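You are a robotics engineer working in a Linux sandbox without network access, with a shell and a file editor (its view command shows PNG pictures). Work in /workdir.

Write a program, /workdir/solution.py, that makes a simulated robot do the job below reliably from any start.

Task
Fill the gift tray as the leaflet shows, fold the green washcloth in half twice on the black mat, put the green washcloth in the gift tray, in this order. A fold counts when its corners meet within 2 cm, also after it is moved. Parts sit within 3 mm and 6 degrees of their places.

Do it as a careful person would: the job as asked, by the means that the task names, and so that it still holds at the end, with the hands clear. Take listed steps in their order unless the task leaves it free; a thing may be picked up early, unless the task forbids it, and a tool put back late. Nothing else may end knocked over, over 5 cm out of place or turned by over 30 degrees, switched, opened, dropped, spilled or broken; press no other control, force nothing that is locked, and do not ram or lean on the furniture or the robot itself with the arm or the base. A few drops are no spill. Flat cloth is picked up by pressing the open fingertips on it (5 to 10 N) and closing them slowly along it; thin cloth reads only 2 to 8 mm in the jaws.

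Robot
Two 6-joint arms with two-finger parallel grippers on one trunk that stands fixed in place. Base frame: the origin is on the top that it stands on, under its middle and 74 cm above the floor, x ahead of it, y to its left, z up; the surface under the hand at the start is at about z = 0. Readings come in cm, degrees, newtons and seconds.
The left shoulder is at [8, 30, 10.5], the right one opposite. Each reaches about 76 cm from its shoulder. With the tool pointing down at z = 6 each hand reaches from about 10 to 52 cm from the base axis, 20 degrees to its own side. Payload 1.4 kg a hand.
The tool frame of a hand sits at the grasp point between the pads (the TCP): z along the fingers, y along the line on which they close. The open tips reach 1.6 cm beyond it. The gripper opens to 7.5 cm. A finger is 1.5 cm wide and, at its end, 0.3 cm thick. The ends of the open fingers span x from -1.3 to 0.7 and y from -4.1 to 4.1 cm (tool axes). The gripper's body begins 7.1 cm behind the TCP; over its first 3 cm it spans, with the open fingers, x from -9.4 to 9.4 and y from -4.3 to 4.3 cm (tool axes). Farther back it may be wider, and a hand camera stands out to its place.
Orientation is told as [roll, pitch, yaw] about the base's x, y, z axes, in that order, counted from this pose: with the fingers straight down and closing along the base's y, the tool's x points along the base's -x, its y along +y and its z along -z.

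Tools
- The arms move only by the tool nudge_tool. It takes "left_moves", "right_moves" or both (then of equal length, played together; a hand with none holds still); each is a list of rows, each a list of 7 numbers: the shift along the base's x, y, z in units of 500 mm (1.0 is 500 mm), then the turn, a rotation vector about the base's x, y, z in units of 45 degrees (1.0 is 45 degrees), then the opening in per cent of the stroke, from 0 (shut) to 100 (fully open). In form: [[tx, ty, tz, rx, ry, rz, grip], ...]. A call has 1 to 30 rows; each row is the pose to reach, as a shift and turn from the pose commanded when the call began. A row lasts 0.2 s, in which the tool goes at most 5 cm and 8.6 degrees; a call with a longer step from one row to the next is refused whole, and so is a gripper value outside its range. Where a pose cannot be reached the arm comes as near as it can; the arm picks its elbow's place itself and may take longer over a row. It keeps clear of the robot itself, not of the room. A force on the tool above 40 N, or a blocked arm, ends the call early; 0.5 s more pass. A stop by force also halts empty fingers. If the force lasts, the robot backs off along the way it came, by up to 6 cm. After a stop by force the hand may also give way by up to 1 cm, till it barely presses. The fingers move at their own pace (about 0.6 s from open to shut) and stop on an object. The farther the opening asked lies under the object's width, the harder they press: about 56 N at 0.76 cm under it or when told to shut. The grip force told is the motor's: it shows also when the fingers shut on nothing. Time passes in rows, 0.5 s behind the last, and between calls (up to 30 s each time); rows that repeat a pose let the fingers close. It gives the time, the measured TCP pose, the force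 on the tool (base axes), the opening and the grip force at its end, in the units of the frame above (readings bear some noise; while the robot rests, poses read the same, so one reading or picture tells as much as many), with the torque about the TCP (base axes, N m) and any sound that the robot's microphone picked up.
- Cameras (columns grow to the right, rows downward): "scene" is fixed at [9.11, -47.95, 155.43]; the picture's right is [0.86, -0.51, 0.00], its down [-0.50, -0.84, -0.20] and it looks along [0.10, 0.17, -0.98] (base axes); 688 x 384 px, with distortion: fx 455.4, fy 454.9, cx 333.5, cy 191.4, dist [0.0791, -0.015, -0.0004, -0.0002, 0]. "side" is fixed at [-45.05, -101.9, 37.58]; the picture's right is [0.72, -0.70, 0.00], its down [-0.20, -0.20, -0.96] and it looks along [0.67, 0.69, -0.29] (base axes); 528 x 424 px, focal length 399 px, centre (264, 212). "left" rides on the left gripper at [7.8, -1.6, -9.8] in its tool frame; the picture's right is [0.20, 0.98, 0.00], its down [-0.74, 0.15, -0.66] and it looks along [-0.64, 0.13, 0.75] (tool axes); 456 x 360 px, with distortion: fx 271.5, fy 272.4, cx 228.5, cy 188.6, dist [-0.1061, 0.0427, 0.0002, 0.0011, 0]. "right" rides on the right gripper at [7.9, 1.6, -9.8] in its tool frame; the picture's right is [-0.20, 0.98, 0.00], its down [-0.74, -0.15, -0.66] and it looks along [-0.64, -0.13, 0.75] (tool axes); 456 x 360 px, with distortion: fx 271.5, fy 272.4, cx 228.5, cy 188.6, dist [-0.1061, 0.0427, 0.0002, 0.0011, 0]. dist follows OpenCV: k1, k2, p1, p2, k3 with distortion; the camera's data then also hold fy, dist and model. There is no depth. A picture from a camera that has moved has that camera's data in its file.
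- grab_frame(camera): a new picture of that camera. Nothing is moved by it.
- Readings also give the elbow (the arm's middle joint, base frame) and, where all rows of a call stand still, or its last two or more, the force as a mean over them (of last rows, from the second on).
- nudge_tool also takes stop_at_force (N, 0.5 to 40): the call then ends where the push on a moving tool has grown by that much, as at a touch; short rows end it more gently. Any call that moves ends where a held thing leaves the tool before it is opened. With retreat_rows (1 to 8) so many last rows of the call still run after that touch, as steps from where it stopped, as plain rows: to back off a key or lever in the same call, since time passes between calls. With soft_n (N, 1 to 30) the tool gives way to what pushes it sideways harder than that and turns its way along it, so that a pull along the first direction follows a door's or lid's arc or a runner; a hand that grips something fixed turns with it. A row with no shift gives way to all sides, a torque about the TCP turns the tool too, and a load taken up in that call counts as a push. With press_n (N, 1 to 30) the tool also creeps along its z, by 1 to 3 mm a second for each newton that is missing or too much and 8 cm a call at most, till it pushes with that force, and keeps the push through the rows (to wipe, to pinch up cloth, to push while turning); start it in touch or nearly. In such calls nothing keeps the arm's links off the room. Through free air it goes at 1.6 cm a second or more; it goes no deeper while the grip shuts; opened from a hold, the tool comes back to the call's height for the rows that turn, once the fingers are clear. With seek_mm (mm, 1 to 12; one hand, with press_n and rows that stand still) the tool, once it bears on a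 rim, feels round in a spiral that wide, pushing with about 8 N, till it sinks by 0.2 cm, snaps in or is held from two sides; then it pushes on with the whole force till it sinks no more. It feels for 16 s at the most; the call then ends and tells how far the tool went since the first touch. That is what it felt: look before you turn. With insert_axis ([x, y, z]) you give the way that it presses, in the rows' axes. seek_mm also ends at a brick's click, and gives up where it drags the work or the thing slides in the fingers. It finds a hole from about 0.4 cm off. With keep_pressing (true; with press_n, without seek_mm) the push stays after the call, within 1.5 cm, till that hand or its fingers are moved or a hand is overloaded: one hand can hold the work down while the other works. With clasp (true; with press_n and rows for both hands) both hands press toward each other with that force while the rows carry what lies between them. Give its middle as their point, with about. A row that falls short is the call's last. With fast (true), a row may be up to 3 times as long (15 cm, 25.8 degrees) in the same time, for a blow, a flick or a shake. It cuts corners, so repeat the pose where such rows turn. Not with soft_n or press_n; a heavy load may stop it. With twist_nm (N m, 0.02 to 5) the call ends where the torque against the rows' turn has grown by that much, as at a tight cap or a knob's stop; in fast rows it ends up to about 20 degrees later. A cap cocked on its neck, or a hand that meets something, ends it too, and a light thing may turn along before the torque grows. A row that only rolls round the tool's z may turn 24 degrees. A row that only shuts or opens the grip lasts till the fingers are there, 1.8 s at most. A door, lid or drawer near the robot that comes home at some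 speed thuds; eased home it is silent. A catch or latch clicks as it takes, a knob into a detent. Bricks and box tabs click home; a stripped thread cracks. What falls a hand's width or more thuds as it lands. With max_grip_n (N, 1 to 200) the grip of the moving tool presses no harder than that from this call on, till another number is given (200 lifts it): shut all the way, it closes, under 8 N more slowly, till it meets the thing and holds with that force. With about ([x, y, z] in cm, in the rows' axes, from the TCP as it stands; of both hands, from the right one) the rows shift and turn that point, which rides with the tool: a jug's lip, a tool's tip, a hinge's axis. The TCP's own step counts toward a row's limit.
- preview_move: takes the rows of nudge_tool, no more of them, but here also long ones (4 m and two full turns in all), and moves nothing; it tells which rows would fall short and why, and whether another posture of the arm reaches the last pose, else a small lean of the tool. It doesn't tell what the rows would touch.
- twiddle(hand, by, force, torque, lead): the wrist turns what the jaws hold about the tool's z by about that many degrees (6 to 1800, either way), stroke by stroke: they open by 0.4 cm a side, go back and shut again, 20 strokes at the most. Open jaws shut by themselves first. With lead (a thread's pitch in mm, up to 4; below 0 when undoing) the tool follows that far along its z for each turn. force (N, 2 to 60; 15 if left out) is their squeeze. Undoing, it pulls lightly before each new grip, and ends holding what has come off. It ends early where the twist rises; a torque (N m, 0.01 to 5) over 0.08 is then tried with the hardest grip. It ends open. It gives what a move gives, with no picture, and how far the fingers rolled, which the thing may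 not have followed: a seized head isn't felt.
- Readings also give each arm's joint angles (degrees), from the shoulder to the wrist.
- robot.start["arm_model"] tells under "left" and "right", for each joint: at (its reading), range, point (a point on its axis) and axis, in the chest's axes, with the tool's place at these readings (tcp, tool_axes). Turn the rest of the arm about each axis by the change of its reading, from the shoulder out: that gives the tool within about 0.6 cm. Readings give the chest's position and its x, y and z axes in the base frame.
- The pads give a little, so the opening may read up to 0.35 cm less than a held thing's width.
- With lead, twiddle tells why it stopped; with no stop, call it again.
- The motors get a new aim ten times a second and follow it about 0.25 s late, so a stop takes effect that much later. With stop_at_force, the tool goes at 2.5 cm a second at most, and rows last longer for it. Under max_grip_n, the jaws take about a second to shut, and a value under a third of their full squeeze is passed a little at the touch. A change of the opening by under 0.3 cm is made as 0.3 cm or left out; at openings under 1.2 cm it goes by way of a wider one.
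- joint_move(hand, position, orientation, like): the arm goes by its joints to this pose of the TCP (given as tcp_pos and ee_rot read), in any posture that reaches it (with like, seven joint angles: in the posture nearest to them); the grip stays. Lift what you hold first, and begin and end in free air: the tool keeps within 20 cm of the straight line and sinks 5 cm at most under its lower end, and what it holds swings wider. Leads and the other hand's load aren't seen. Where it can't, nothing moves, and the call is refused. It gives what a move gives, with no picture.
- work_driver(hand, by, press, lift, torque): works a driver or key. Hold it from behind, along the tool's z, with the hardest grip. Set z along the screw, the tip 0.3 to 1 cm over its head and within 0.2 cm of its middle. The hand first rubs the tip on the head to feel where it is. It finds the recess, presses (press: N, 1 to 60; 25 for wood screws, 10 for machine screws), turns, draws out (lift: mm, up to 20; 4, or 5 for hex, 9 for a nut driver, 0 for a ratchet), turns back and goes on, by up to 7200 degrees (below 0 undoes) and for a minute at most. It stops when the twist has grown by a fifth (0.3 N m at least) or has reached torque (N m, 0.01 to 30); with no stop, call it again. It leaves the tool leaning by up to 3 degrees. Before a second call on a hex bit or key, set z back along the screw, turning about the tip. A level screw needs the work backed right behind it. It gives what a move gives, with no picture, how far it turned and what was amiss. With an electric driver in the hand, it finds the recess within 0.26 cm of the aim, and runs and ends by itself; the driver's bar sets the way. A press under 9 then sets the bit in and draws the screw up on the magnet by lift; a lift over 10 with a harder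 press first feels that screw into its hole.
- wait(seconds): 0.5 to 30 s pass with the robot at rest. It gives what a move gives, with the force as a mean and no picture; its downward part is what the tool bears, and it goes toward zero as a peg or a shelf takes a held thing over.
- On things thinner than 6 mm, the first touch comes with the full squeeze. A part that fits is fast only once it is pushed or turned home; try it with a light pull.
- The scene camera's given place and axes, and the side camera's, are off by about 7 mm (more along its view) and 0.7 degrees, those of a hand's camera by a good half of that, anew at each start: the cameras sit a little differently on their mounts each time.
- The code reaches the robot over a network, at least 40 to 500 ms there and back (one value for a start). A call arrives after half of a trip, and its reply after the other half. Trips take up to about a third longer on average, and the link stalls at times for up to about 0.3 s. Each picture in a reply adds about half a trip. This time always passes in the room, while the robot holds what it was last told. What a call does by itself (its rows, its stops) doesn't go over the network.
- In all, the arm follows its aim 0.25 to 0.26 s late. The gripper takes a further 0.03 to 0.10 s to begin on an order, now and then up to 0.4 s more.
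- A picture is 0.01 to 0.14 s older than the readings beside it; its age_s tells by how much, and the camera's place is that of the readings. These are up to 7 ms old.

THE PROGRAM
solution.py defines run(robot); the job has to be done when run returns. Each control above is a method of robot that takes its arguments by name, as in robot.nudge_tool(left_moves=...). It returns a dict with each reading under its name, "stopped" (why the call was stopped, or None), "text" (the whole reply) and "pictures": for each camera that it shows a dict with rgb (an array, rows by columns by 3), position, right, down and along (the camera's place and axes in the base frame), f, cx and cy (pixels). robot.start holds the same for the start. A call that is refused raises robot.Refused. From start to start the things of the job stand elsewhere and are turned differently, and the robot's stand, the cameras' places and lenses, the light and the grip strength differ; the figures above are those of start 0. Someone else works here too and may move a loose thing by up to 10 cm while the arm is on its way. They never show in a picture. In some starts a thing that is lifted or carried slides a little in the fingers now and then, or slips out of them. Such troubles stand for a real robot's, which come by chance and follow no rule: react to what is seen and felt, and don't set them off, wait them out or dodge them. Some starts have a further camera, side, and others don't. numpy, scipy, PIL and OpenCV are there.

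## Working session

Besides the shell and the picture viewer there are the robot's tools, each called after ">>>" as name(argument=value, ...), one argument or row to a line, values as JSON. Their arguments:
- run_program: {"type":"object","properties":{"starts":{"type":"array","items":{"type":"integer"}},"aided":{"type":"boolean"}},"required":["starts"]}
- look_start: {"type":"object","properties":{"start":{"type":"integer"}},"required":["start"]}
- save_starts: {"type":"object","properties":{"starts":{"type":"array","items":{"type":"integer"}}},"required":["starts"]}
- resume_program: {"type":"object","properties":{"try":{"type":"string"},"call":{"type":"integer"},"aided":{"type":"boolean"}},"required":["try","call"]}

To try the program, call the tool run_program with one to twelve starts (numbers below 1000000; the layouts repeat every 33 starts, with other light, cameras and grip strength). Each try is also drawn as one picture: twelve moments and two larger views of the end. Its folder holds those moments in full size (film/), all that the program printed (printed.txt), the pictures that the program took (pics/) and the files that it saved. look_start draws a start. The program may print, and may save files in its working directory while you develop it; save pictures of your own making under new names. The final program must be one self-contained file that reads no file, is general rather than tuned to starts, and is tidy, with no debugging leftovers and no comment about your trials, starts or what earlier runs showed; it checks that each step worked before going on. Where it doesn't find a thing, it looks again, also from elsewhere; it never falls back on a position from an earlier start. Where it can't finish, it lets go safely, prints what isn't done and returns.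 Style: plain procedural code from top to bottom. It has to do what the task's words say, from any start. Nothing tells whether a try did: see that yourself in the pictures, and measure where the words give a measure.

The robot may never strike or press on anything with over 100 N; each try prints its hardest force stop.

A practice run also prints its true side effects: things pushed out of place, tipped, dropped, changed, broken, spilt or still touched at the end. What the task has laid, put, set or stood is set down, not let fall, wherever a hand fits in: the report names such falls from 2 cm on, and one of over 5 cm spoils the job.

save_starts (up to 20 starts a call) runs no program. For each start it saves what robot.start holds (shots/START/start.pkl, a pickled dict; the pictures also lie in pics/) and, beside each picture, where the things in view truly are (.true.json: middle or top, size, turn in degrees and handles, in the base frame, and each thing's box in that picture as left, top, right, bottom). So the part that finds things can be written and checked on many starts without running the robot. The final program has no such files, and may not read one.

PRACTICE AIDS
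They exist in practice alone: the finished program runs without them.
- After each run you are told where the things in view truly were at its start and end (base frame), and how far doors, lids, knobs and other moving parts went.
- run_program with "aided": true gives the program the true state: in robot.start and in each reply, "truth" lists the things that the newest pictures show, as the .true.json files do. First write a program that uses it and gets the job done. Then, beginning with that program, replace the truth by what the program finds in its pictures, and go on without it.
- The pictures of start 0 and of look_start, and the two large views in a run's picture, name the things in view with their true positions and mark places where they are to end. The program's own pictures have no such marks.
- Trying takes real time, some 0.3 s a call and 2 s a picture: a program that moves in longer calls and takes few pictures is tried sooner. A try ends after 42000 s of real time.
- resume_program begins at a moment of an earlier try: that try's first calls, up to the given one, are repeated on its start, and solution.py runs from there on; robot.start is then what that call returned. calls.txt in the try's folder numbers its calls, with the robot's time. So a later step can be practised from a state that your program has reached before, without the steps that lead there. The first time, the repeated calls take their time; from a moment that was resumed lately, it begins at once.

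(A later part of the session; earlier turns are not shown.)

View /workdir/v/a.png

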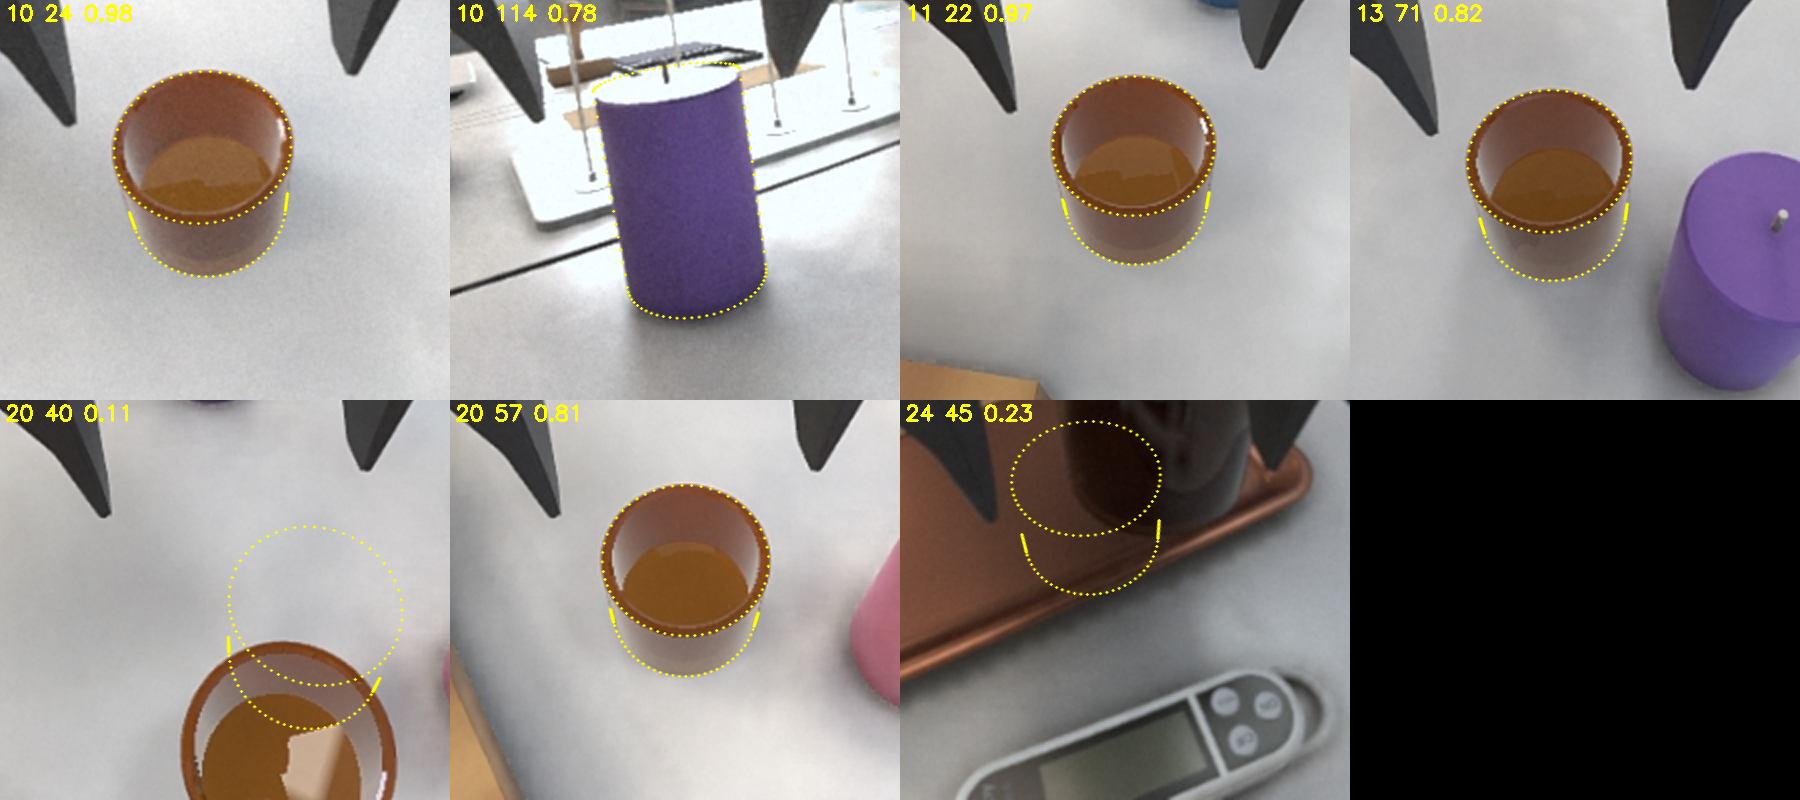

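```bash
cd /workdir && ls && ls src && wc -l src/*.py && cat build.sh && cat src/a_core.py
```

```text
__pycache__
all.txt
build.sh
c35.pkl
cal.pkl
cal2.pkl
cs.py
cv.py
geo.py
layouts.pkl
mont.py
mv.py
off.py
pics
rp.py
runs
shots
sm.py
solution.py
src
start0
t1.py
t10.py
t11.py
t12.py
t13.py
t14.py
t15.py
t16.py
t17.py
t18.py
t19.py
t2.py
t20.py
t21.py
t22.py
t23.py
t24.py
t25.py
t26.py
t27.py
t28.py
t29.py
t3.py
t30.py
t31.py
t32.py
t33.py
t34.py
t35.py
t4.py
t5.py
t6.py
t7.py
t8.py
t9.py
up.py
v
a_core.py
b_fit.py
c_motion.py
d_find.py
dev.py
dev0.py
e_survey.py
exp.py
f_parts.py
g_cloth.py
old
w_run.py
x1.py
x2.py
x3.py
x4.py
x5.py
x6.py
x7.py
x8.py
xlib.py
   217 src/a_core.py
   323 src/b_fit.py
   215 src/c_motion.py
   214 src/d_find.py
    46 src/dev.py
    62 src/dev0.py
   131 src/e_survey.py
    36 src/exp.py
   231 src/f_parts.py
   358 src/g_cloth.py
     9 src/w_run.py
    30 src/x1.py
    49 src/x2.py
    73 src/x3.py
    71 src/x4.py
    80 src/x5.py
    12 src/x6.py
    25 src/x7.py
    24 src/x8.py
    23 src/xlib.py
  2229 total
#!/bin/bash
# build.sh            -> final program;  build.sh dev [exp.py] -> with logging wrapper
cd /workdir
if [ -z "$1" ]; then cat src/[a-w]_*.py | grep -v '^ *log(' | grep -v 'view.fit = fit' > solution.py
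else (cat src/[a-w]_*.py; echo; echo "MAIN = globals().get('run')"; cat src/dev.py; [ -n "$2" ] && cat src/xlib.py src/$2) > solution.py; fi
python3 -m py_compile solution.py && echo built $(wc -l < solution.py) lines
"""Fill the gift tray, fold the washcloth twice and lay it in the tray.

Lengths are in cm. A pose is a 4 x 4 matrix in the base frame. The arms' readings are
a few degrees off, so every hand picture of the tray or the mat refines a model of that
error, and all poses below are true poses unless they are called 'read'.
"""
from itertools import combinations, permutations, product
from types import SimpleNamespace

import cv2
import numpy as np
from scipy.spatial.transform import Rotation

# The robot.
SIDE = {'left': 1, 'right': -1}
UP = np.array([0.0, 0.0, 1.0])
DOWN = [0, 0, -1]
POINTING_DOWN = np.diag([-1.0, 1.0, -1.0])
SHOULDER_RADIUS, UPPER_ARM, FOREARM, WRIST_LINK = 2.0, 26.4, 25.23, 7.46
WRIST_CENTRE = np.array([-4.4, 0.0, -16.5])
JOINT_LOW = np.radians([-140, -80, 14, -84, -80, -113])
JOINT_HIGH = np.radians([140, 110, 152, 84, 80, 113])
ELBOW_OFFSET = np.radians(13.75)
OPEN = 7.5
TIP = 1.4
REACH = 68
TABLE_BACK = -9
MAST_RADIUS = 4.8
FOOT_SIZE = np.array([7.5, 20.5, 4.0])

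# The things of the job.
TRAY_SIZE = np.array([24.4, 28.4, 2.8])
TRAY_WALL = 0.6
STRIP_EDGE = -6.4
BAY_CENTRE = np.array([0.0, 3.6, 0.6])
BAY_SIZE = np.array([23.2, 20.0, 30.0])
RECESSES = np.array([[x, -10.3, 2.65] for x in (9.0, 3.0, -3.0, -9.0)])
RECESS_RADIUS = 2.59
MAT_SIZE = np.array([31.0, 32.0, 0.3])
LEAFLET_SIZE = np.array([32.0, 44.0, 16.0])
LEAFLET_SLOPE = np.radians(57)
DRAWING_CENTRE, DRAWING_SCALE = np.array([6.55, -10.1, 0.0]), 0.443
CLOTH_SIZE = np.array([28.3, 28.3, 0.6])
CORNER_SIGNS = np.array([[-1, 1, 0], [-1, -1, 0], [1, -1, 0], [1, 1, 0]])
CANDLES = ('blue', 'purple', 'cream', 'pink')
SIZES = {'glass': (2.5, 3.5), **{colour: (2.07, 5.95) for colour in CANDLES}}
WICK, ROUNDING = 0.8, 0.05
GRIP_HEIGHT = {'glass': 3.2, **{colour: 5.2 for colour in CANDLES}}
SEAT_HEIGHT = {'glass': 1.6, **{colour: 2.15 for colour in CANDLES}}

# How cloth of one, two and four layers is pinched at an edge: how far in the inner finger
# stands and how far out the outer one, the height of the pile, the greatest tilt that keeps
# the outer finger on the mat, the hand's lean, and the least gap of a good pinch.
PINCHES = {1: SimpleNamespace(depth=3.2, margin=1.1, pile=0.3, tilt=5, lean=18, gap=0.29, lead=0.12, force=7),
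           2: SimpleNamespace(depth=4.3, margin=1.4, pile=0.5, tilt=10, lean=3, gap=0.55, lead=0.0, force=7),
           4: SimpleNamespace(depth=4.4, margin=1.3, pile=1.25, tilt=27, lean=5, gap=0.62, lead=0.12, force=7)}
PILE_HEIGHT = {1: 0.6, 2: 1.0, 4: 2.0}

# Hue and its spread (degrees), least and greatest saturation, least brightness.
COLOURS = {'glass': (15, 17, 0.2, 2, 0.12), 'wood': (31, 6, 0.32, 2, 0.12),
           'cloth': (135, 45, 0.13, 2, 0.12), 'blue': (212, 14, 0.3, 2, 0.2),
           'purple': (265, 20, 0.25, 2, 0.2), 'pink': (339, 18, 0.2, 2, 0.25),
           'cream': (48, 18, 0.075, 0.3, 0.33)}

# What the pictures refine: name -> how far off it may be at first (cm and radians).
ARM_DOUBT = [1.0, 0.5, 0.5] + list(np.radians([0.4, 1.0, 0.6, 0.8, 0.6, 2.7, 2.2, 2.7]))
MOUNT_DOUBT = [0.4, 0.4, 0.4] + list(np.radians([0.6] * 3))
FIXED_DOUBT = [0.8, 0.8, 0.8] + list(np.radians([0.8] * 3))
PLACE_DOUBT = [2.5, 2.5, np.radians(4)]
DOUBT = {'left': ARM_DOUBT, 'right': ARM_DOUBT,
         'left camera': MOUNT_DOUBT, 'right camera': MOUNT_DOUBT,
         'scene camera': FIXED_DOUBT, 'side camera': FIXED_DOUBT,
         'tray': PLACE_DOUBT, 'mat': PLACE_DOUBT}
PLAY = [0.12, 0.12, 0.12] + list(np.radians([0.3] * 3))
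SLOT = {name: np.arange(end - len(DOUBT[name]), end)
        for name, end in zip(DOUBT, np.cumsum([len(d) for d in DOUBT.values()]))}

state = SimpleNamespace()


class GiveUp(Exception):
    """A step cannot be finished."""


# ---------------------------------------------------------------- poses and kinematics

def unit(vectors):
    return vectors / np.maximum(np.linalg.norm(vectors, axis=-1, keepdims=True), 1e-9)


def make_pose(position, rotation):
    shape = np.broadcast_shapes(np.shape(position)[:-1], np.shape(rotation)[:-2])
    pose = np.zeros(shape + (4, 4))
    pose[..., :3, :3], pose[..., :3, 3], pose[..., 3, 3] = rotation, position, 1.0
    return pose


def small_pose(six):
    return make_pose(six[:3], cv2.Rodrigues(np.array(six[3:], float))[0])


def flat_pose(place):
    return small_pose([place[0], place[1], 0.0, 0.0, 0.0, place[2]])


def tool_pose(position, yaw=0.0, lean=0.0):
    """The hand faces along yaw, camera behind; lean tips the fingers forward (degrees)."""
    angles = np.stack(np.broadcast_arrays(yaw, np.negative(lean)), -1)
    turn = Rotation.from_euler('ZY', angles, degrees=True).as_matrix()
    return make_pose(position, turn @ POINTING_DOWN)


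def shifted(pose, shift):
    return make_pose(pose[..., :3, 3] + shift, pose[..., :3, :3])


def apply(pose, points):
    return np.asarray(points) @ np.swapaxes(pose[..., :3, :3], -1, -2) + (
        pose[:3, 3] if pose.ndim == 2 else pose[..., None, :3, 3])


def turn_between(first, second):
    """Rotation vector in degrees that takes the first pose to the second."""
    turn = second[..., :3, :3] @ np.swapaxes(first[..., :3, :3], -1, -2)
    return Rotation.from_matrix(turn).as_rotvec(degrees=True)


def arm_plane(swing):
    """The outward and the sideways direction of an arm that is swung by this angle."""
    zero = np.zeros_like(swing)
    return (np.stack([np.cos(swing), np.sin(swing), zero], -1),
            np.stack([-np.sin(swing), np.cos(swing), zero], -1))


def tilted(outward, angle):
    return outward * np.sin(angle)[..., None] + UP * np.cos(angle)[..., None]


def joints_of(hand, pose):
    """Swing, shoulder, elbow, wrist pitch, wrist yaw and roll; the elbow is 0 out of reach."""
    tool_x, tool_z = pose[..., :3, 0], pose[..., :3, 2]
    wrist = pose[..., :3, 3] + pose[..., :3, :3] @ WRIST_CENTRE - state.base[hand]
    swing = np.arctan2(wrist[..., 1], wrist[..., 0])
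    outward, sideways = arm_plane(swing)
    pitch = np.arctan2((tool_z * outward).sum(-1), tool_z[..., 2]) % (2 * np.pi)
    out = (wrist * outward).sum(-1) - SHOULDER_RADIUS - WRIST_LINK * np.sin(pitch)
    high = wrist[..., 2] - WRIST_LINK * np.cos(pitch)
    cosine = (out ** 2 + high ** 2 - UPPER_ARM ** 2 - FOREARM ** 2) / (2 * UPPER_ARM * FOREARM)
    elbow = np.arccos(np.clip(cosine, -1, 1))
    shoulder = np.arctan2(out, high) - np.arctan2(FOREARM * np.sin(elbow),
                                                  UPPER_ARM + FOREARM * np.cos(elbow))
    unrolled = tilted(outward, pitch + np.pi / 2)
    roll = np.arctan2((tool_x * np.cross(tool_z, unrolled)).sum(-1), (tool_x * unrolled).sum(-1))
    return np.stack([swing, shoulder, elbow, pitch - shoulder - elbow - ELBOW_OFFSET,
                     np.arcsin(np.clip((tool_z * sideways).sum(-1), -1, 1)), roll], -1)


def arm_points(hand, joints):
    """Shoulder, elbow, wrist pitch axis and wrist centre."""
    outward = arm_plane(joints[..., 0])[0]
    forearm = joints[..., 1] + joints[..., 2]
    shoulder = state.base[hand] + SHOULDER_RADIUS * outward
    elbow = shoulder + UPPER_ARM * tilted(outward, joints[..., 1])
    wrist = elbow + FOREARM * tilted(outward, forearm)
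    return shoulder, elbow, wrist, wrist + WRIST_LINK * tilted(
        outward, forearm + joints[..., 3] + ELBOW_OFFSET)


def pose_from(hand, joints):
    outward, sideways = arm_plane(joints[..., 0])
    pitch = joints[..., 1:4].sum(-1) + ELBOW_OFFSET
    yaw, roll = joints[..., 4:5], joints[..., 5:6]
    tool_z = tilted(outward, pitch) * np.cos(yaw) + sideways * np.sin(yaw)
    unrolled = tilted(outward, pitch + np.pi / 2)
    tool_x = unrolled * np.cos(roll) + np.cross(tool_z, unrolled) * np.sin(roll)
    rotation = np.stack([tool_x, np.cross(tool_z, tool_x), tool_z], -1)
    return make_pose(arm_points(hand, joints)[3] - rotation @ WRIST_CENTRE, rotation)


def stand_error(hand, error):
    """The first five of an arm's errors shift and tilt its stand; the rest offset its joints."""
    foot = make_pose(state.base[hand] * [1, 1, 0], np.eye(3))
    return foot @ small_pose(np.r_[error[:5], 0.0]) @ np.linalg.inv(foot)


def true_from_read(hand, read, error):
    return stand_error(hand, error) @ pose_from(hand, joints_of(hand, read) + error[5:])


def read_joints(hand, pose):
    error = known(hand)
    return joints_of(hand, np.linalg.inv(stand_error(hand, error)) @ pose) - error[5:]


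def reachable(hand, pose):
    joints = read_joints(hand, pose)
    return ((joints > JOINT_LOW) & (joints < JOINT_HIGH)).all(-1)


def known(name):
    return state.estimate[SLOT[name]]


def read_pose(hand):
    angles = state.reading[hand + '_ee_rot']
    turn = Rotation.from_euler('xyz', angles, degrees=True).as_matrix()
    return make_pose(state.reading[hand + '_tcp_pos'], turn @ POINTING_DOWN)


def hand_pose(hand):
    return true_from_read(hand, read_pose(hand), known(hand))


def finger_gap(hand):
    return state.reading[hand + '_finger_gap']
```

```bash
cd /workdir && cat src/b_fit.py src/c_motion.py
```

```text
# ---------------------------------------------------------------- pictures

def given_pose(picture):
    return make_pose(picture['position'],
                     np.column_stack([picture['right'], picture['down'], picture['along']]))


def make_view(camera, picture):
    """A picture with its lens, its best known pose, and which pixels the hand hides."""
    rgb = np.asarray(picture['rgb'], np.float32)[..., :3]
    lens = np.array([[picture['f'], 0, picture['cx']],
                     [0, picture.get('fy', picture['f']), picture['cy']], [0, 0, 1.0]])
    view = SimpleNamespace(camera=camera, rgb=rgb * white_balance(camera, rgb), lens=lens,
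                           dist=np.array(picture.get('dist', np.zeros(5)), float),
                           given=given_pose(picture), hidden=np.zeros(rgb.shape[:2], np.uint8))
    view.hsv = cv2.cvtColor(cv2.GaussianBlur(view.rgb, (0, 0), 0.7) / 255, cv2.COLOR_RGB2HSV)
    if camera in SIDE:
        view.read = view.given @ np.linalg.inv(state.mount[camera])
        view.gap = finger_gap(camera)
        for hull in hand_hulls(view.gap):
            cover(view.hidden, view, apply(np.linalg.inv(camera_in_tool(camera)), hull), 5)
    view.pose = camera_pose(view, state.estimate, np.zeros(6))
    return view


def look(camera):
    return make_view(camera, state.robot.grab_frame(camera=camera)['pictures'][camera])


def white_balance(camera, rgb):
    """Channel gains that make the table grey, from all of this camera's pictures so far."""
    pixels = cv2.blur(rgb, (5, 5))[::6, ::6].reshape(-1, 3)
    high, low = pixels.max(1), pixels.min(1)
    grey = pixels[(low > 0.72 * high) & (low > 90) & (high < 245)]
    state.greys[camera] = np.vstack([state.greys.get(camera, np.ones((1, 3))), grey])[-20000:]
    greys = state.greys[camera]
    return np.median(greys.mean(1, keepdims=True) / greys, 0).astype(np.float32)


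def camera_in_tool(hand, estimate=None):
    estimate = state.estimate if estimate is None else estimate
    return state.mount[hand] @ small_pose(estimate[SLOT[hand + ' camera']])


def camera_pose(view, estimate, play):
    if view.camera not in SIDE:
        return view.given @ small_pose(estimate[SLOT[view.camera + ' camera']] + 0.1 * play)
    tool = true_from_read(view.camera, view.read, estimate[SLOT[view.camera]])
    return tool @ small_pose(play) @ camera_in_tool(view.camera, estimate)


def tool_in(view):
    """Where the hand truly was when its camera took this picture."""
    return view.pose @ np.linalg.inv(camera_in_tool(view.camera))


def project(view, points):
    """Pixels of points given in the camera's frame; far off the picture if out of view."""
    flat = np.clip(points[..., :2] / np.maximum(points[..., 2:], 0.05), -30, 30)
    x, y = flat[..., 0], flat[..., 1]
    k1, k2, p1, p2, k3 = view.dist
    r2 = np.minimum(x * x + y * y, 2.0)
    gain = 1 + r2 * (k1 + r2 * (k2 + r2 * k3))
    bent = np.stack([x * gain + 2 * p1 * x * y + p2 * (r2 + 2 * x * x),
                     y * gain + 2 * p2 * x * y + p1 * (r2 + 2 * y * y)], -1)
    return bent * view.lens[[0, 1], [0, 1]] + view.lens[:2, 2]


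def pixels_of(view, points):
    return project(view, (np.asarray(points) - view.pose[:3, 3]) @ view.pose[:3, :3])


def rays_of(view, pixels):
    flat = cv2.undistortPoints(np.array(pixels, float).reshape(-1, 1, 2), view.lens, view.dist)
    return unit(np.column_stack([flat[:, 0], np.ones(len(flat))]) @ view.pose[:3, :3].T)


def sample(image, pixels, outside=0.0):
    where = pixels.reshape(len(pixels), -1, 2).astype(np.float32)
    values = cv2.remap(image, where, None, cv2.INTER_LINEAR, borderValue=(outside,) * 4)
    return values.reshape(pixels.shape[:-1] + image.shape[2:])


def in_sight(view, pixels):
    return sample(view.hidden.astype(np.float32), pixels, 1.0) < 0.01


def cover(mask, view, points, margin):
    """Marks the outline of a convex body, given in the camera's frame."""
    between = (points[:, None] + points) / 2
    outline = cv2.convexHull(project(view, between.reshape(-1, 3)).round().astype(np.int32))
    cv2.fillConvexPoly(mask, outline, 1)
    if margin:
        cv2.polylines(mask, [outline], True, 1, 2 * margin)


def hand_hulls(gap):
    """Convex pieces of the fingers and the palm, in the tool's frame."""
    tip = [[0.7, 0, 1.4], [-0.6, 0, 1.4], [0.7, 0.3, 1.4], [0.8, 0.7, -1.4], [0.8, 0, -2.2],
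           [-3.3, 0, -2.2]]
    root = [[0.8, 0.7, -1.4], [0.8, 0, -1.4], [-3.3, 0, -2.2], [0.9, 2.2, -4.9], [0.9, 2.0, -6.8],
            [0.9, 0, -6.8], [-6, 0, -4.6], [-9.4, 0, -5.6], [-9.4, 2.0, -6.8]]
    palm = [[x, y, z] for x in (-9, 0.3) for y in (-5, 5) for z in (-6.8, -9)]
    return [(np.array(piece) + [0, gap / 2, 0]) * [1, side, 1]
            for piece in (tip, root) for side in (1, -1)] + [np.array(palm)]


# ---------------------------------------------------------------- fitting edges
# An outline is an array with a row for each edge point: its place, the edge's direction,
# the direction across it, and the mix of red, green and blue that grows along the latter.

BRIGHTER = np.array([0.3, 0.5, 0.2])
LESS_BROWN = np.array([-0.5, 0.0, 1.0])


def straight_edge(first, last, across, tint, count):
    points = np.linspace(first, last, 2 * count + 1)[1::2]
    rest = np.array([unit(points[-1] - points[0]), across, tint])
    return np.concatenate([points[:, None], np.tile(rest, (count, 1, 1))], 1)


def round_edge(centre, radius, tint, count):
    outward, sideways = arm_plane(np.linspace(0, 2 * np.pi, count, endpoint=False))
    return np.stack([centre + radius * outward, sideways, outward, np.tile(tint, (count, 1))], 1)


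def box_edge(size, eye, tint):
    """The outline of a flat box as seen from the eye."""
    edges = []
    for outward, sideways in zip(*arm_plane(np.arange(4) * np.pi / 2)):
        middle, half = outward * size / 2, sideways * size * 0.485
        if (eye - middle) @ outward < 0:
            middle = middle + UP * size[2]
        edges.append(straight_edge(middle - half, middle + half, outward, tint, 48))
    return np.concatenate(edges)


def placed(pose, outline):
    moved = outline.copy()
    moved[:, :3] = outline[:, :3] @ pose[:3, :3].T
    moved[:, 0] += pose[:3, 3]
    return moved


def in_picture(view, outline):
    """Pixels of an outline given in the camera's frame, and the directions across it."""
    pixels = project(view, outline[:, 0])
    along = unit(project(view, outline[:, 0] + 0.01 * outline[:, 1]) - pixels)
    across = along[:, ::-1] * [-1, 1]
    outward = project(view, outline[:, 0] + 0.01 * outline[:, 2]) - pixels
    return pixels, across * np.sign((across * outward).sum(1))[:, None]


def find_edges(image, pixels, across, tint, reach):
    """How far across from each pixel the steepest rise lies, and how steep it is."""
    steps = np.arange(-reach - 1, reach + 1.01, 0.5)
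    along = across[:, ::-1] * [-1, 1]
    line = pixels[:, None] + steps[:, None] * across[:, None]
    colours = sum(sample(image, line + side * along[:, None]) for side in (-1.5, 0, 1.5)) / 3
    profile = (colours * tint[:, None]).sum(-1)
    slope = profile[:, 2:] - profile[:, :-2]
    best = np.clip(slope.argmax(1), 1, slope.shape[1] - 2)
    before, peak, after = (slope[np.arange(len(best)), best + k] for k in (-1, 0, 1))
    fine = (before - after) / np.minimum(2 * (before - 2 * peak + after), -1e-9)
    return steps[best + 1] + 0.5 * np.clip(fine, -1, 1), peak


def sweep_edges(view, pixels, across, tint, reach):
    """The shift and roll of the picture that best lays all points on edges, as their offsets."""
    soft = cv2.GaussianBlur(view.rgb, (0, 0), 1 + reach / 20)
    free = (1 - view.hidden)[..., None]
    slope_x, slope_y = np.gradient(soft, axis=1) * free, np.gradient(soft, axis=0) * free
    steps = np.linspace(-reach, reach, 25)
    shifts = np.stack(np.meshgrid(steps, steps), -1).reshape(-1, 1, 2)
    rolled = (pixels - pixels.mean(0))[:, ::-1] * [-1, 1]
    best_score, best = -np.inf, None
    for roll in np.radians(np.arange(-6, 6.1, 2)):
        moves = shifts + roll * rolled
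        slope = (sample(slope_x, pixels + moves) * across[:, :1]
                 + sample(slope_y, pixels + moves) * across[:, 1:])
        score = np.clip((slope * tint).sum(-1), -2, 2).sum(1)
        if score.max() > best_score:
            best_score, best = score.max(), moves[score.argmax()]
    return (best * across).sum(1)


def fit_outline(view, outline_for, guess, doubt, reaches, sweep=0, image=None, start=None):
    """Finds the values that lay outline_for(values), in the camera's frame, on the edges.

    Returns the values, their covariance, and how many of the points in sight fit.
    """
    image = cv2.GaussianBlur(view.rgb if image is None else image, (0, 0), 0.7)
    values, prior = guess if start is None else start, np.linalg.inv(doubt)
    for stage, reach in enumerate(([reaches[0]] if sweep else []) + list(reaches)):
        outline = outline_for(values)
        pixels, across = in_picture(view, outline)
        seen = in_sight(view, pixels)
        if seen.sum() < 8:
            return SimpleNamespace(values=guess, doubt=doubt, count=0, share=0.0)
        pixels, across, tint = pixels[seen], across[seen], outline[seen, 3]
        if sweep and stage == 0:
            offsets, trust = sweep_edges(view, pixels, across, tint, sweep), 1.0
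        else:
            offsets, slope = find_edges(image, pixels, across, tint, reach)
            trust = np.clip((slope - 1) / 5, 0, 1) * in_sight(view, pixels + offsets[:, None] * across)
        effect = np.column_stack([
            ((project(view, outline_for(values + step)[seen, 0]) - pixels) * across).sum(1) / 1e-5
            for step in 1e-5 * np.eye(len(values))])
        change, width = np.zeros(len(values)), reach / 3
        for _ in range(5):
            weight = trust / (1 + ((offsets - effect @ change) / width) ** 2) / (2 * width) ** 2
            normal = effect.T @ (effect * weight[:, None]) + prior
            change = np.linalg.solve(normal, effect.T @ (weight * offsets) - prior @ (values - guess))
        values = values + change
    fits = (abs(offsets - effect @ change) < 1.0) & (trust > 0.2)
    return SimpleNamespace(values=values, doubt=np.linalg.inv(normal), count=fits.sum(),
                           share=fits.mean())


# ---------------------------------------------------------------- calibration

def absorb(slots, fit):
    """Takes a fit of these slots of the estimate over, and what follows for the others."""
    count = len(slots)
    gain = state.doubt[:, slots] @ np.linalg.inv(state.doubt[np.ix_(slots, slots)])
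    state.estimate = state.estimate + gain @ (fit.values[:count] - state.estimate[slots])
    doubt = state.doubt - gain @ (state.doubt[np.ix_(slots, slots)] - fit.doubt[:count, :count]) @ gain.T
    state.doubt = (doubt + doubt.T) / 2


def finger_outline(gap):
    """Those edges of the fingers that the hand's camera sees against the background."""
    pieces = [([0.678, 0.299, 1.18], [0.775, 0.661, -1.32], [0, 1, 0], 10),
              ([0.784, 0.768, -1.67], [0.836, 1.9, -4.52], [0, 1, 0], 12),
              ([-0.75, 0, 1.17], [-3.1, 0, -2.03], [0, -1, 0], 12),
              ([0.45, 0, 1.38], [-0.35, 0, 1.41], [0, -1, 0], 4),
              ([0.67, 0.11, 1.38], [0.67, 0.16, 1.38], [0, 0, 1], 2)]
    edges = []
    for side in (1, -1):
        for first, last, across, count in pieces:
            first, last = ((np.array(end) + [0, gap / 2, 0]) * [1, side, 1] for end in (first, last))
            edges.append(straight_edge(first, last, np.array(across) * [1, side, 1], BRIGHTER, count))
    return np.concatenate(edges)


def register_fingers(view):
    """Finds from the open fingers' outline how the camera sits on the hand."""
    hand, outline = view.camera, finger_outline(view.gap)
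    slots = SLOT[hand + ' camera']
    bare = SimpleNamespace(**{**vars(view), 'hidden': np.zeros_like(view.hidden)})
    fit = fit_outline(
        bare, lambda mount: placed(np.linalg.inv(state.mount[hand] @ small_pose(mount)), outline),
        state.estimate[slots], state.doubt[np.ix_(slots, slots)], (25, 16, 10, 6, 3, 2, 2),
        image=np.repeat(view.rgb.max(2, keepdims=True), 3, 2))
    if fit.share > 0.7:
        absorb(slots, fit)
    return fit.share > 0.7


def tray_outline(eye):
    half = TRAY_SIZE[0] / 2 - TRAY_WALL
    edges = [box_edge(TRAY_SIZE, eye, LESS_BROWN)]
    if eye[1] < STRIP_EDGE:
        edges.append(straight_edge([-half, STRIP_EDGE, TRAY_SIZE[2]], [half, STRIP_EDGE, TRAY_SIZE[2]],
                                   [0, -1, 0], BRIGHTER, 40))
    for centre, glass in zip(RECESSES, state.seated):
        if glass is None:
            rim = round_edge(centre, RECESS_RADIUS, BRIGHTER, 40)
            to_eye = eye - rim[:, 0]
            edges.append(rim[(to_eye * rim[:, 2]).sum(1) < 0.9 * to_eye[:, 2]])
    return np.concatenate(edges)


def register(view):
    """Refines the view's pose and the whole estimate by the tray's and the mat's edges."""
    names = [view.camera + ' camera', 'tray', 'mat'] + [view.camera] * (view.camera in SIDE)
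    slots = np.concatenate([SLOT[name] for name in names])
    eye = {name: apply(np.linalg.inv(flat_pose(known(name))), view.pose[:3, 3]) for name in ('tray', 'mat')}
    outlines = {'tray': tray_outline(eye['tray']), 'mat': box_edge(MAT_SIZE, eye['mat'], BRIGHTER)}

    def outline_for(values):
        estimate = state.estimate.copy()
        estimate[slots] = values[:-6]
        into_camera = np.linalg.inv(camera_pose(view, estimate, values[-6:]))
        return np.concatenate([placed(into_camera @ flat_pose(estimate[SLOT[name]]), outline)
                               for name, outline in outlines.items()])

    doubt = np.diag(np.r_[np.zeros(len(slots)), np.square(PLAY)])
    doubt[:-6, :-6] = state.doubt[np.ix_(slots, slots)]
    guess, bare = np.r_[state.estimate[slots], np.zeros(6)], without(view, state.parts)
    sweep, known_before = 45 if view.camera in SIDE else 8, view.camera in state.registered
    draws = np.random.default_rng(0).multivariate_normal(guess, doubt, 1 if known_before else 8)
    fit = None
    for start, reach in [(guess, 0)] * known_before + [(start, sweep) for start in [guess, *draws]]:
        tried = fit_outline(bare, outline_for, guess, doubt, (12, 9, 6, 4, 2.5, 2, 2), reach, start=start)
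        if fit is None or tried.count >= 40 and tried.count * tried.share > 1.1 * fit.count * fit.share:
            fit, enough = tried, 40 if reach else 20
        if fit.share > 0.82 or fit.count <= 40 * fit.share:
            break
    view.fit = fit
    if fit.count < enough or fit.share < 0.62:
        return False
    absorb(slots, fit)
    state.registered.add(view.camera)
    view.pose = camera_pose(view, state.estimate, fit.values[-6:])
    return True


def start_up(robot):
    start = robot.start
    state.robot, state.reading = robot, start
    state.base = {hand: np.r_[start['arm_model'][hand]['point'][0][:2], 0.0] + start['chest position']
                  for hand in SIDE}
    state.mount = {hand: np.linalg.inv(read_pose(hand)) @ given_pose(start['pictures'][hand])
                   for hand in SIDE}
    state.opening = {hand: finger_gap(hand) for hand in SIDE}
    state.doubt = np.diag(np.square(np.concatenate(list(DOUBT.values()))))
    state.estimate = np.zeros(len(state.doubt))
    state.greys, state.registered = {}, set()
    state.parts, state.leaflet = [], None
    state.seated = [None] * len(RECESSES)


# ---------------------------------------------------------------- keeping clear

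def hand_balls(hand, opening):
    """The hand as balls (x, y, z, radius) in the tool's frame."""
    balls = []
    for z, back, thick in ((1.6, -0.6, 0.3), (0.4, -1.5, 0.5), (-0.8, -2.4, 0.7), (-2, -3.3, 1.0),
                           (-3.4, -5.2, 1.5), (-4.8, -9.4, 2.1), (-7, -9.4, 2.2)):
        for x in np.linspace(back, 0.8, int(2.5 - back / 1.5)):
            balls += [[x, side * (opening / 2 + y), z, 0] for side in (1, -1) for y in (0, thick)]
    balls += [[x, y, -7.6, 1.3] for x in (-8, -4.4, -1) for y in (-4, 0, 4)]
    balls += [[-4.4, 0, z, 3.3] for z in (-10, -13, -16.5)]
    camera = state.mount[hand][:3, 3]
    balls += [[*point, 0.7] for point in np.linspace([-1, 0, -11], camera, 4, endpoint=False)]
    return np.array(balls + [[*camera, 1.9]])


def to_post(points, foot, radius, height, axis=UP):
    along = (points - foot) @ axis
    out = np.linalg.norm(points - foot - along[..., None] * axis, axis=-1) - radius
    above = abs(along - height / 2) - height / 2
    return np.hypot(np.maximum(out, 0), np.maximum(above, 0)) + np.minimum(np.maximum(out, above), 0)


def to_box(points, pose, size):
    beyond = abs((points - pose[:3, 3]) @ pose[:3, :3]) - np.asarray(size) / 2
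    return np.linalg.norm(np.maximum(beyond, 0), axis=-1) + np.minimum(beyond.max(-1), 0)


def to_rod(points, first, last, radius):
    along = (last - first)[..., None, :]
    offset = points - first[..., None, :]
    share = np.clip((offset * along).sum(-1) / (along ** 2).sum(-1), 0, 1)
    return np.linalg.norm(offset - share[..., None] * along, axis=-1) - radius


def clearance(hand, poses, opening, skip=(), load=None):
    """The least distance from the arm, and from what it holds, to the things around."""
    joints = joints_of(hand, poses)
    shoulder, elbow, wrist, centre = arm_points(hand, joints)
    balls = hand_balls(hand, opening)
    if load is not None:
        balls = np.vstack([balls, load])
    forward = tilted(arm_plane(joints[..., 0])[0], joints[..., 1:4].sum(-1) + ELBOW_OFFSET - np.pi / 2)
    arm = np.stack([centre + 6.5 * forward, wrist, (2 * wrist + elbow) / 3, (wrist + 2 * elbow) / 3], -2)
    own = apply(poses, balls[:, :3])
    points, radii = np.concatenate([own, arm], -2), np.r_[balls[:, 3], [4.2] * 4]
    away = [to_post(points, np.zeros(3), MAST_RADIUS, 150)]
    away += [to_post(points, part.foot, SIZES[part.kind][0],
                     SIZES[part.kind][1] + WICK * (part.kind in CANDLES), part.axis)
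             for part in state.parts if not any(part is other for other in skip)]
    boxes = {name: to_box(points, *box) for name, box in obstacles().items()}
    boxes['tray'] = np.maximum(boxes['tray'], -to_box(points, *bay_box()))
    away += [distances for name, distances in boxes.items() if name not in skip]
    itself = np.minimum(to_rod(own, shoulder, elbow, 4.0), to_post(own, state.base[hand] * [1, 1, 0], 5.0, 13))
    return np.minimum((np.min(away, 0) - radii).min(-1), (itself - balls[:, 3]).min(-1))


def bay_box():
    """The free room over the floor of the tray's bay."""
    return flat_pose(known('tray')) @ make_pose(BAY_CENTRE, np.eye(3)), BAY_SIZE


def obstacles():
    boxes = {'tray': (shifted(flat_pose(known('tray')), UP * TRAY_SIZE[2] / 2), TRAY_SIZE)}
    for hand, base in state.base.items():
        boxes[hand + ' foot'] = make_pose(base * [1, 1, 0], np.eye(3)), FOOT_SIZE
    if state.leaflet is not None:
        boxes['leaflet'] = state.leaflet @ make_pose(LEAFLET_SIZE * [0.5, 0, -0.45], np.eye(3)), LEAFLET_SIZE
    return boxes


# ---------------------------------------------------------------- moving

def between(first, last, count):
    """Evenly spaced poses after the first, up to the last."""
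    shares = np.arange(1, count + 1)[:, None] / count
    turns = Rotation.from_rotvec(shares * turn_between(first, last), degrees=True).as_matrix()
    return make_pose(first[:3, 3] + shares * (last[:3, 3] - first[:3, 3]), turns @ first[:3, :3])


def eased(hand, poses):
    """The poses, tipped outward or inward by as little as brings them within reach."""
    poses = np.array(poses)
    leans = np.radians(sorted(np.arange(-30, 70), key=abs))
    for k in np.flatnonzero(~reachable(hand, poses)):
        sideways = arm_plane(joints_of(hand, poses[k])[0])[1]
        turns = Rotation.from_rotvec(-leans[:, None] * sideways).as_matrix()
        options = make_pose(poses[k, :3, 3], turns @ poses[k, :3, :3])
        poses[k] = options[reachable(hand, options).argmax()]
    return poses


def follow(paths, opening=None, step=3.5, hold=0, **options):
    """Moves the hands together through their lists of poses; returns why it stopped, if so."""
    reads = {hand: np.concatenate([[read_pose(hand)], pose_from(hand, read_joints(hand, np.array(path)))])
             for hand, path in paths.items()}
    sizes = np.max([np.maximum(np.linalg.norm(np.diff(read[:, :3, 3], axis=0), axis=1) / step,
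                               np.linalg.norm(turn_between(read[:-1], read[1:]), axis=1) / 7.5)
                    for read in reads.values()], 0)
    counts = np.maximum(np.ceil(sizes), 1).astype(int)
    dense = {hand: np.concatenate([read[:1]] + [between(*leg) for leg in zip(read, read[1:], counts)]
                                  + [read[-1:]] * hold) for hand, read in reads.items()}
    if opening is not None:
        state.opening.update({hand: opening for hand in paths})
    for first in range(0, counts.sum() + hold, 30):
        rows = {hand: rows_for(poses[first], poses[first + 1:first + 31], state.opening[hand])
                for hand, poses in dense.items()}
        if nudge(rows, **options):
            break
    return state.reading['stopped']


def rows_for(origin, poses, openings):
    grips = np.clip(np.broadcast_to(openings, len(poses)) / OPEN * 100, 0, 100)
    return np.column_stack([(poses[:, :3, 3] - origin[:3, 3]) / 50, turn_between(origin, poses) / 45, grips])


def nudge(rows, **options):
    moves = {hand + '_moves': np.round(table, 5).tolist() for hand, table in rows.items()}
    state.reading = state.robot.nudge_tool(**moves, **options)
    return state.reading['stopped']


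def grip(hands, openings, **options):
    """Works the fingers through these openings while the hands stand still."""
    state.opening.update({hand: openings[-1] for hand in hands})
    still = np.tile(np.eye(4), (len(openings), 1, 1))
    return nudge({hand: rows_for(np.eye(4), still, np.array(openings)) for hand in hands}, **options)


def press_down(hands, force, rows, **options):
    """Lets the hands sink till they bear with this force, for the time of so many rows."""
    still = np.tile(np.eye(4), (rows, 1, 1))
    return nudge({hand: rows_for(np.eye(4), still, state.opening[hand]) for hand in hands},
                 press_n=force, insert_axis=DOWN, **options)


def nudge_by(hand, shift, **options):
    return follow({hand: [shifted(hand_pose(hand), shift)]}, **options)


def settle(goals, within):
    """Makes up for the joints' sag and friction till the hands are this near to their goals."""
    for _ in range(3):
        off = {hand: [goal] for hand, goal in goals.items()
               if np.linalg.norm(hand_pose(hand)[:3, 3] - goal[:3, 3]) > within
               or np.linalg.norm(turn_between(hand_pose(hand), goal)) > 1}
        if not off:
            break
        follow(off)


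def aim(view, pose):
    """The goal that brings the hand to a pose that was measured in its latest picture."""
    return hand_pose(view.camera) @ np.linalg.inv(tool_in(view)) @ pose


def swing_path(hand, first, last, height):
    """Up to this height, round the arm's base with the arm drawn in, and down to the last pose."""
    raised = eased(hand, [shifted(pose, UP * max(height - pose[2, 3], 0)) for pose in (first, last)])
    joints = joints_of(hand, raised)
    offsets = raised[:, :3, 3] - state.base[hand]
    polar = np.column_stack([np.hypot(offsets[:, 0], offsets[:, 1]),
                             np.arctan2(offsets[:, 1], offsets[:, 0]), raised[:, 2, 3]])
    radius, angle, level = np.linspace(*polar, 61).T
    radius = radius.min() + (radius - radius.min()) ** 3 / max(np.ptp(radius), 0.01) ** 2
    places = (state.base[hand] + radius[:, None] * arm_plane(angle)[0]) * [1, 1, 0] + level[:, None] * UP
    across = make_pose(places, pose_from(hand, np.linspace(*joints, 61))[:, :3, :3])
    legs = [np.concatenate([[first], between(first, raised[0], 15)]), across,
            np.concatenate([raised[1:], between(raised[1], last, 15)])]
    return [eased(hand, leg) for leg in legs]


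def thinned(leg):
    """As few of a fine path's poses as make rows of a brisk length."""
    lengths = np.maximum(np.linalg.norm(np.diff(leg[:, :3, 3], axis=0), axis=1) / 3.0,
                         np.linalg.norm(turn_between(leg[:-1], leg[1:]), axis=1) / 6.3)
    gone = np.r_[0, np.cumsum(lengths)]
    marks = np.linspace(0, gone[-1], int(np.ceil(gone[-1] - 0.02)) + 1)[1:]
    return list(leg[abs(gone - marks[:, None]).argmin(1)])


def plan_travel(hand, goal, skip=(), load=None):
    """A way to the goal at the lowest height that keeps clear of everything."""
    here, opening = hand_pose(hand), state.opening[hand]
    ends = clearance(hand, np.array([here, goal]), opening, skip, load)
    best_room, best = -np.inf, None
    for height in np.arange(min(here[2, 3], goal[2, 3]), 26, 1.5):
        up, across, down = legs = swing_path(hand, here, goal, height)
        room = min(clearance(hand, up, opening, skip, load).min() - min(ends[0] - 0.3, 1.0),
                   clearance(hand, across, opening, skip, load).min() - min(ends.min() + 1.0, 1.8),
                   clearance(hand, down, opening, skip, load).min() - min(ends[1] - 0.3, 1.0))
        if room > best_room + 0.05:
            best_room, best = room, legs
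        if room >= 0:
            break
    up, across, down = (thinned(leg) for leg in best)
    return up + up[-1:] + across + (across[-1:] if down else []) + down + [goal]


def travel(goals, opening=None, skip=(), load=None):
    """Takes one or both hands through free air to their goals."""
    if opening is not None:
        state.opening.update({hand: opening for hand in goals})
    paths = {hand: plan_travel(hand, goal, skip, load) for hand, goal in goals.items()}
    length = max(len(path) for path in paths.values())
    return follow({hand: path + path[-1:] * (length - len(path)) for hand, path in paths.items()})


def heading(hand, point):
    """Yaw in degrees of the way from the arm's base to the point."""
    offset = np.asarray(point)[..., :2] - state.base[hand][:2]
    return np.degrees(np.arctan2(offset[..., 1], offset[..., 0]))
```

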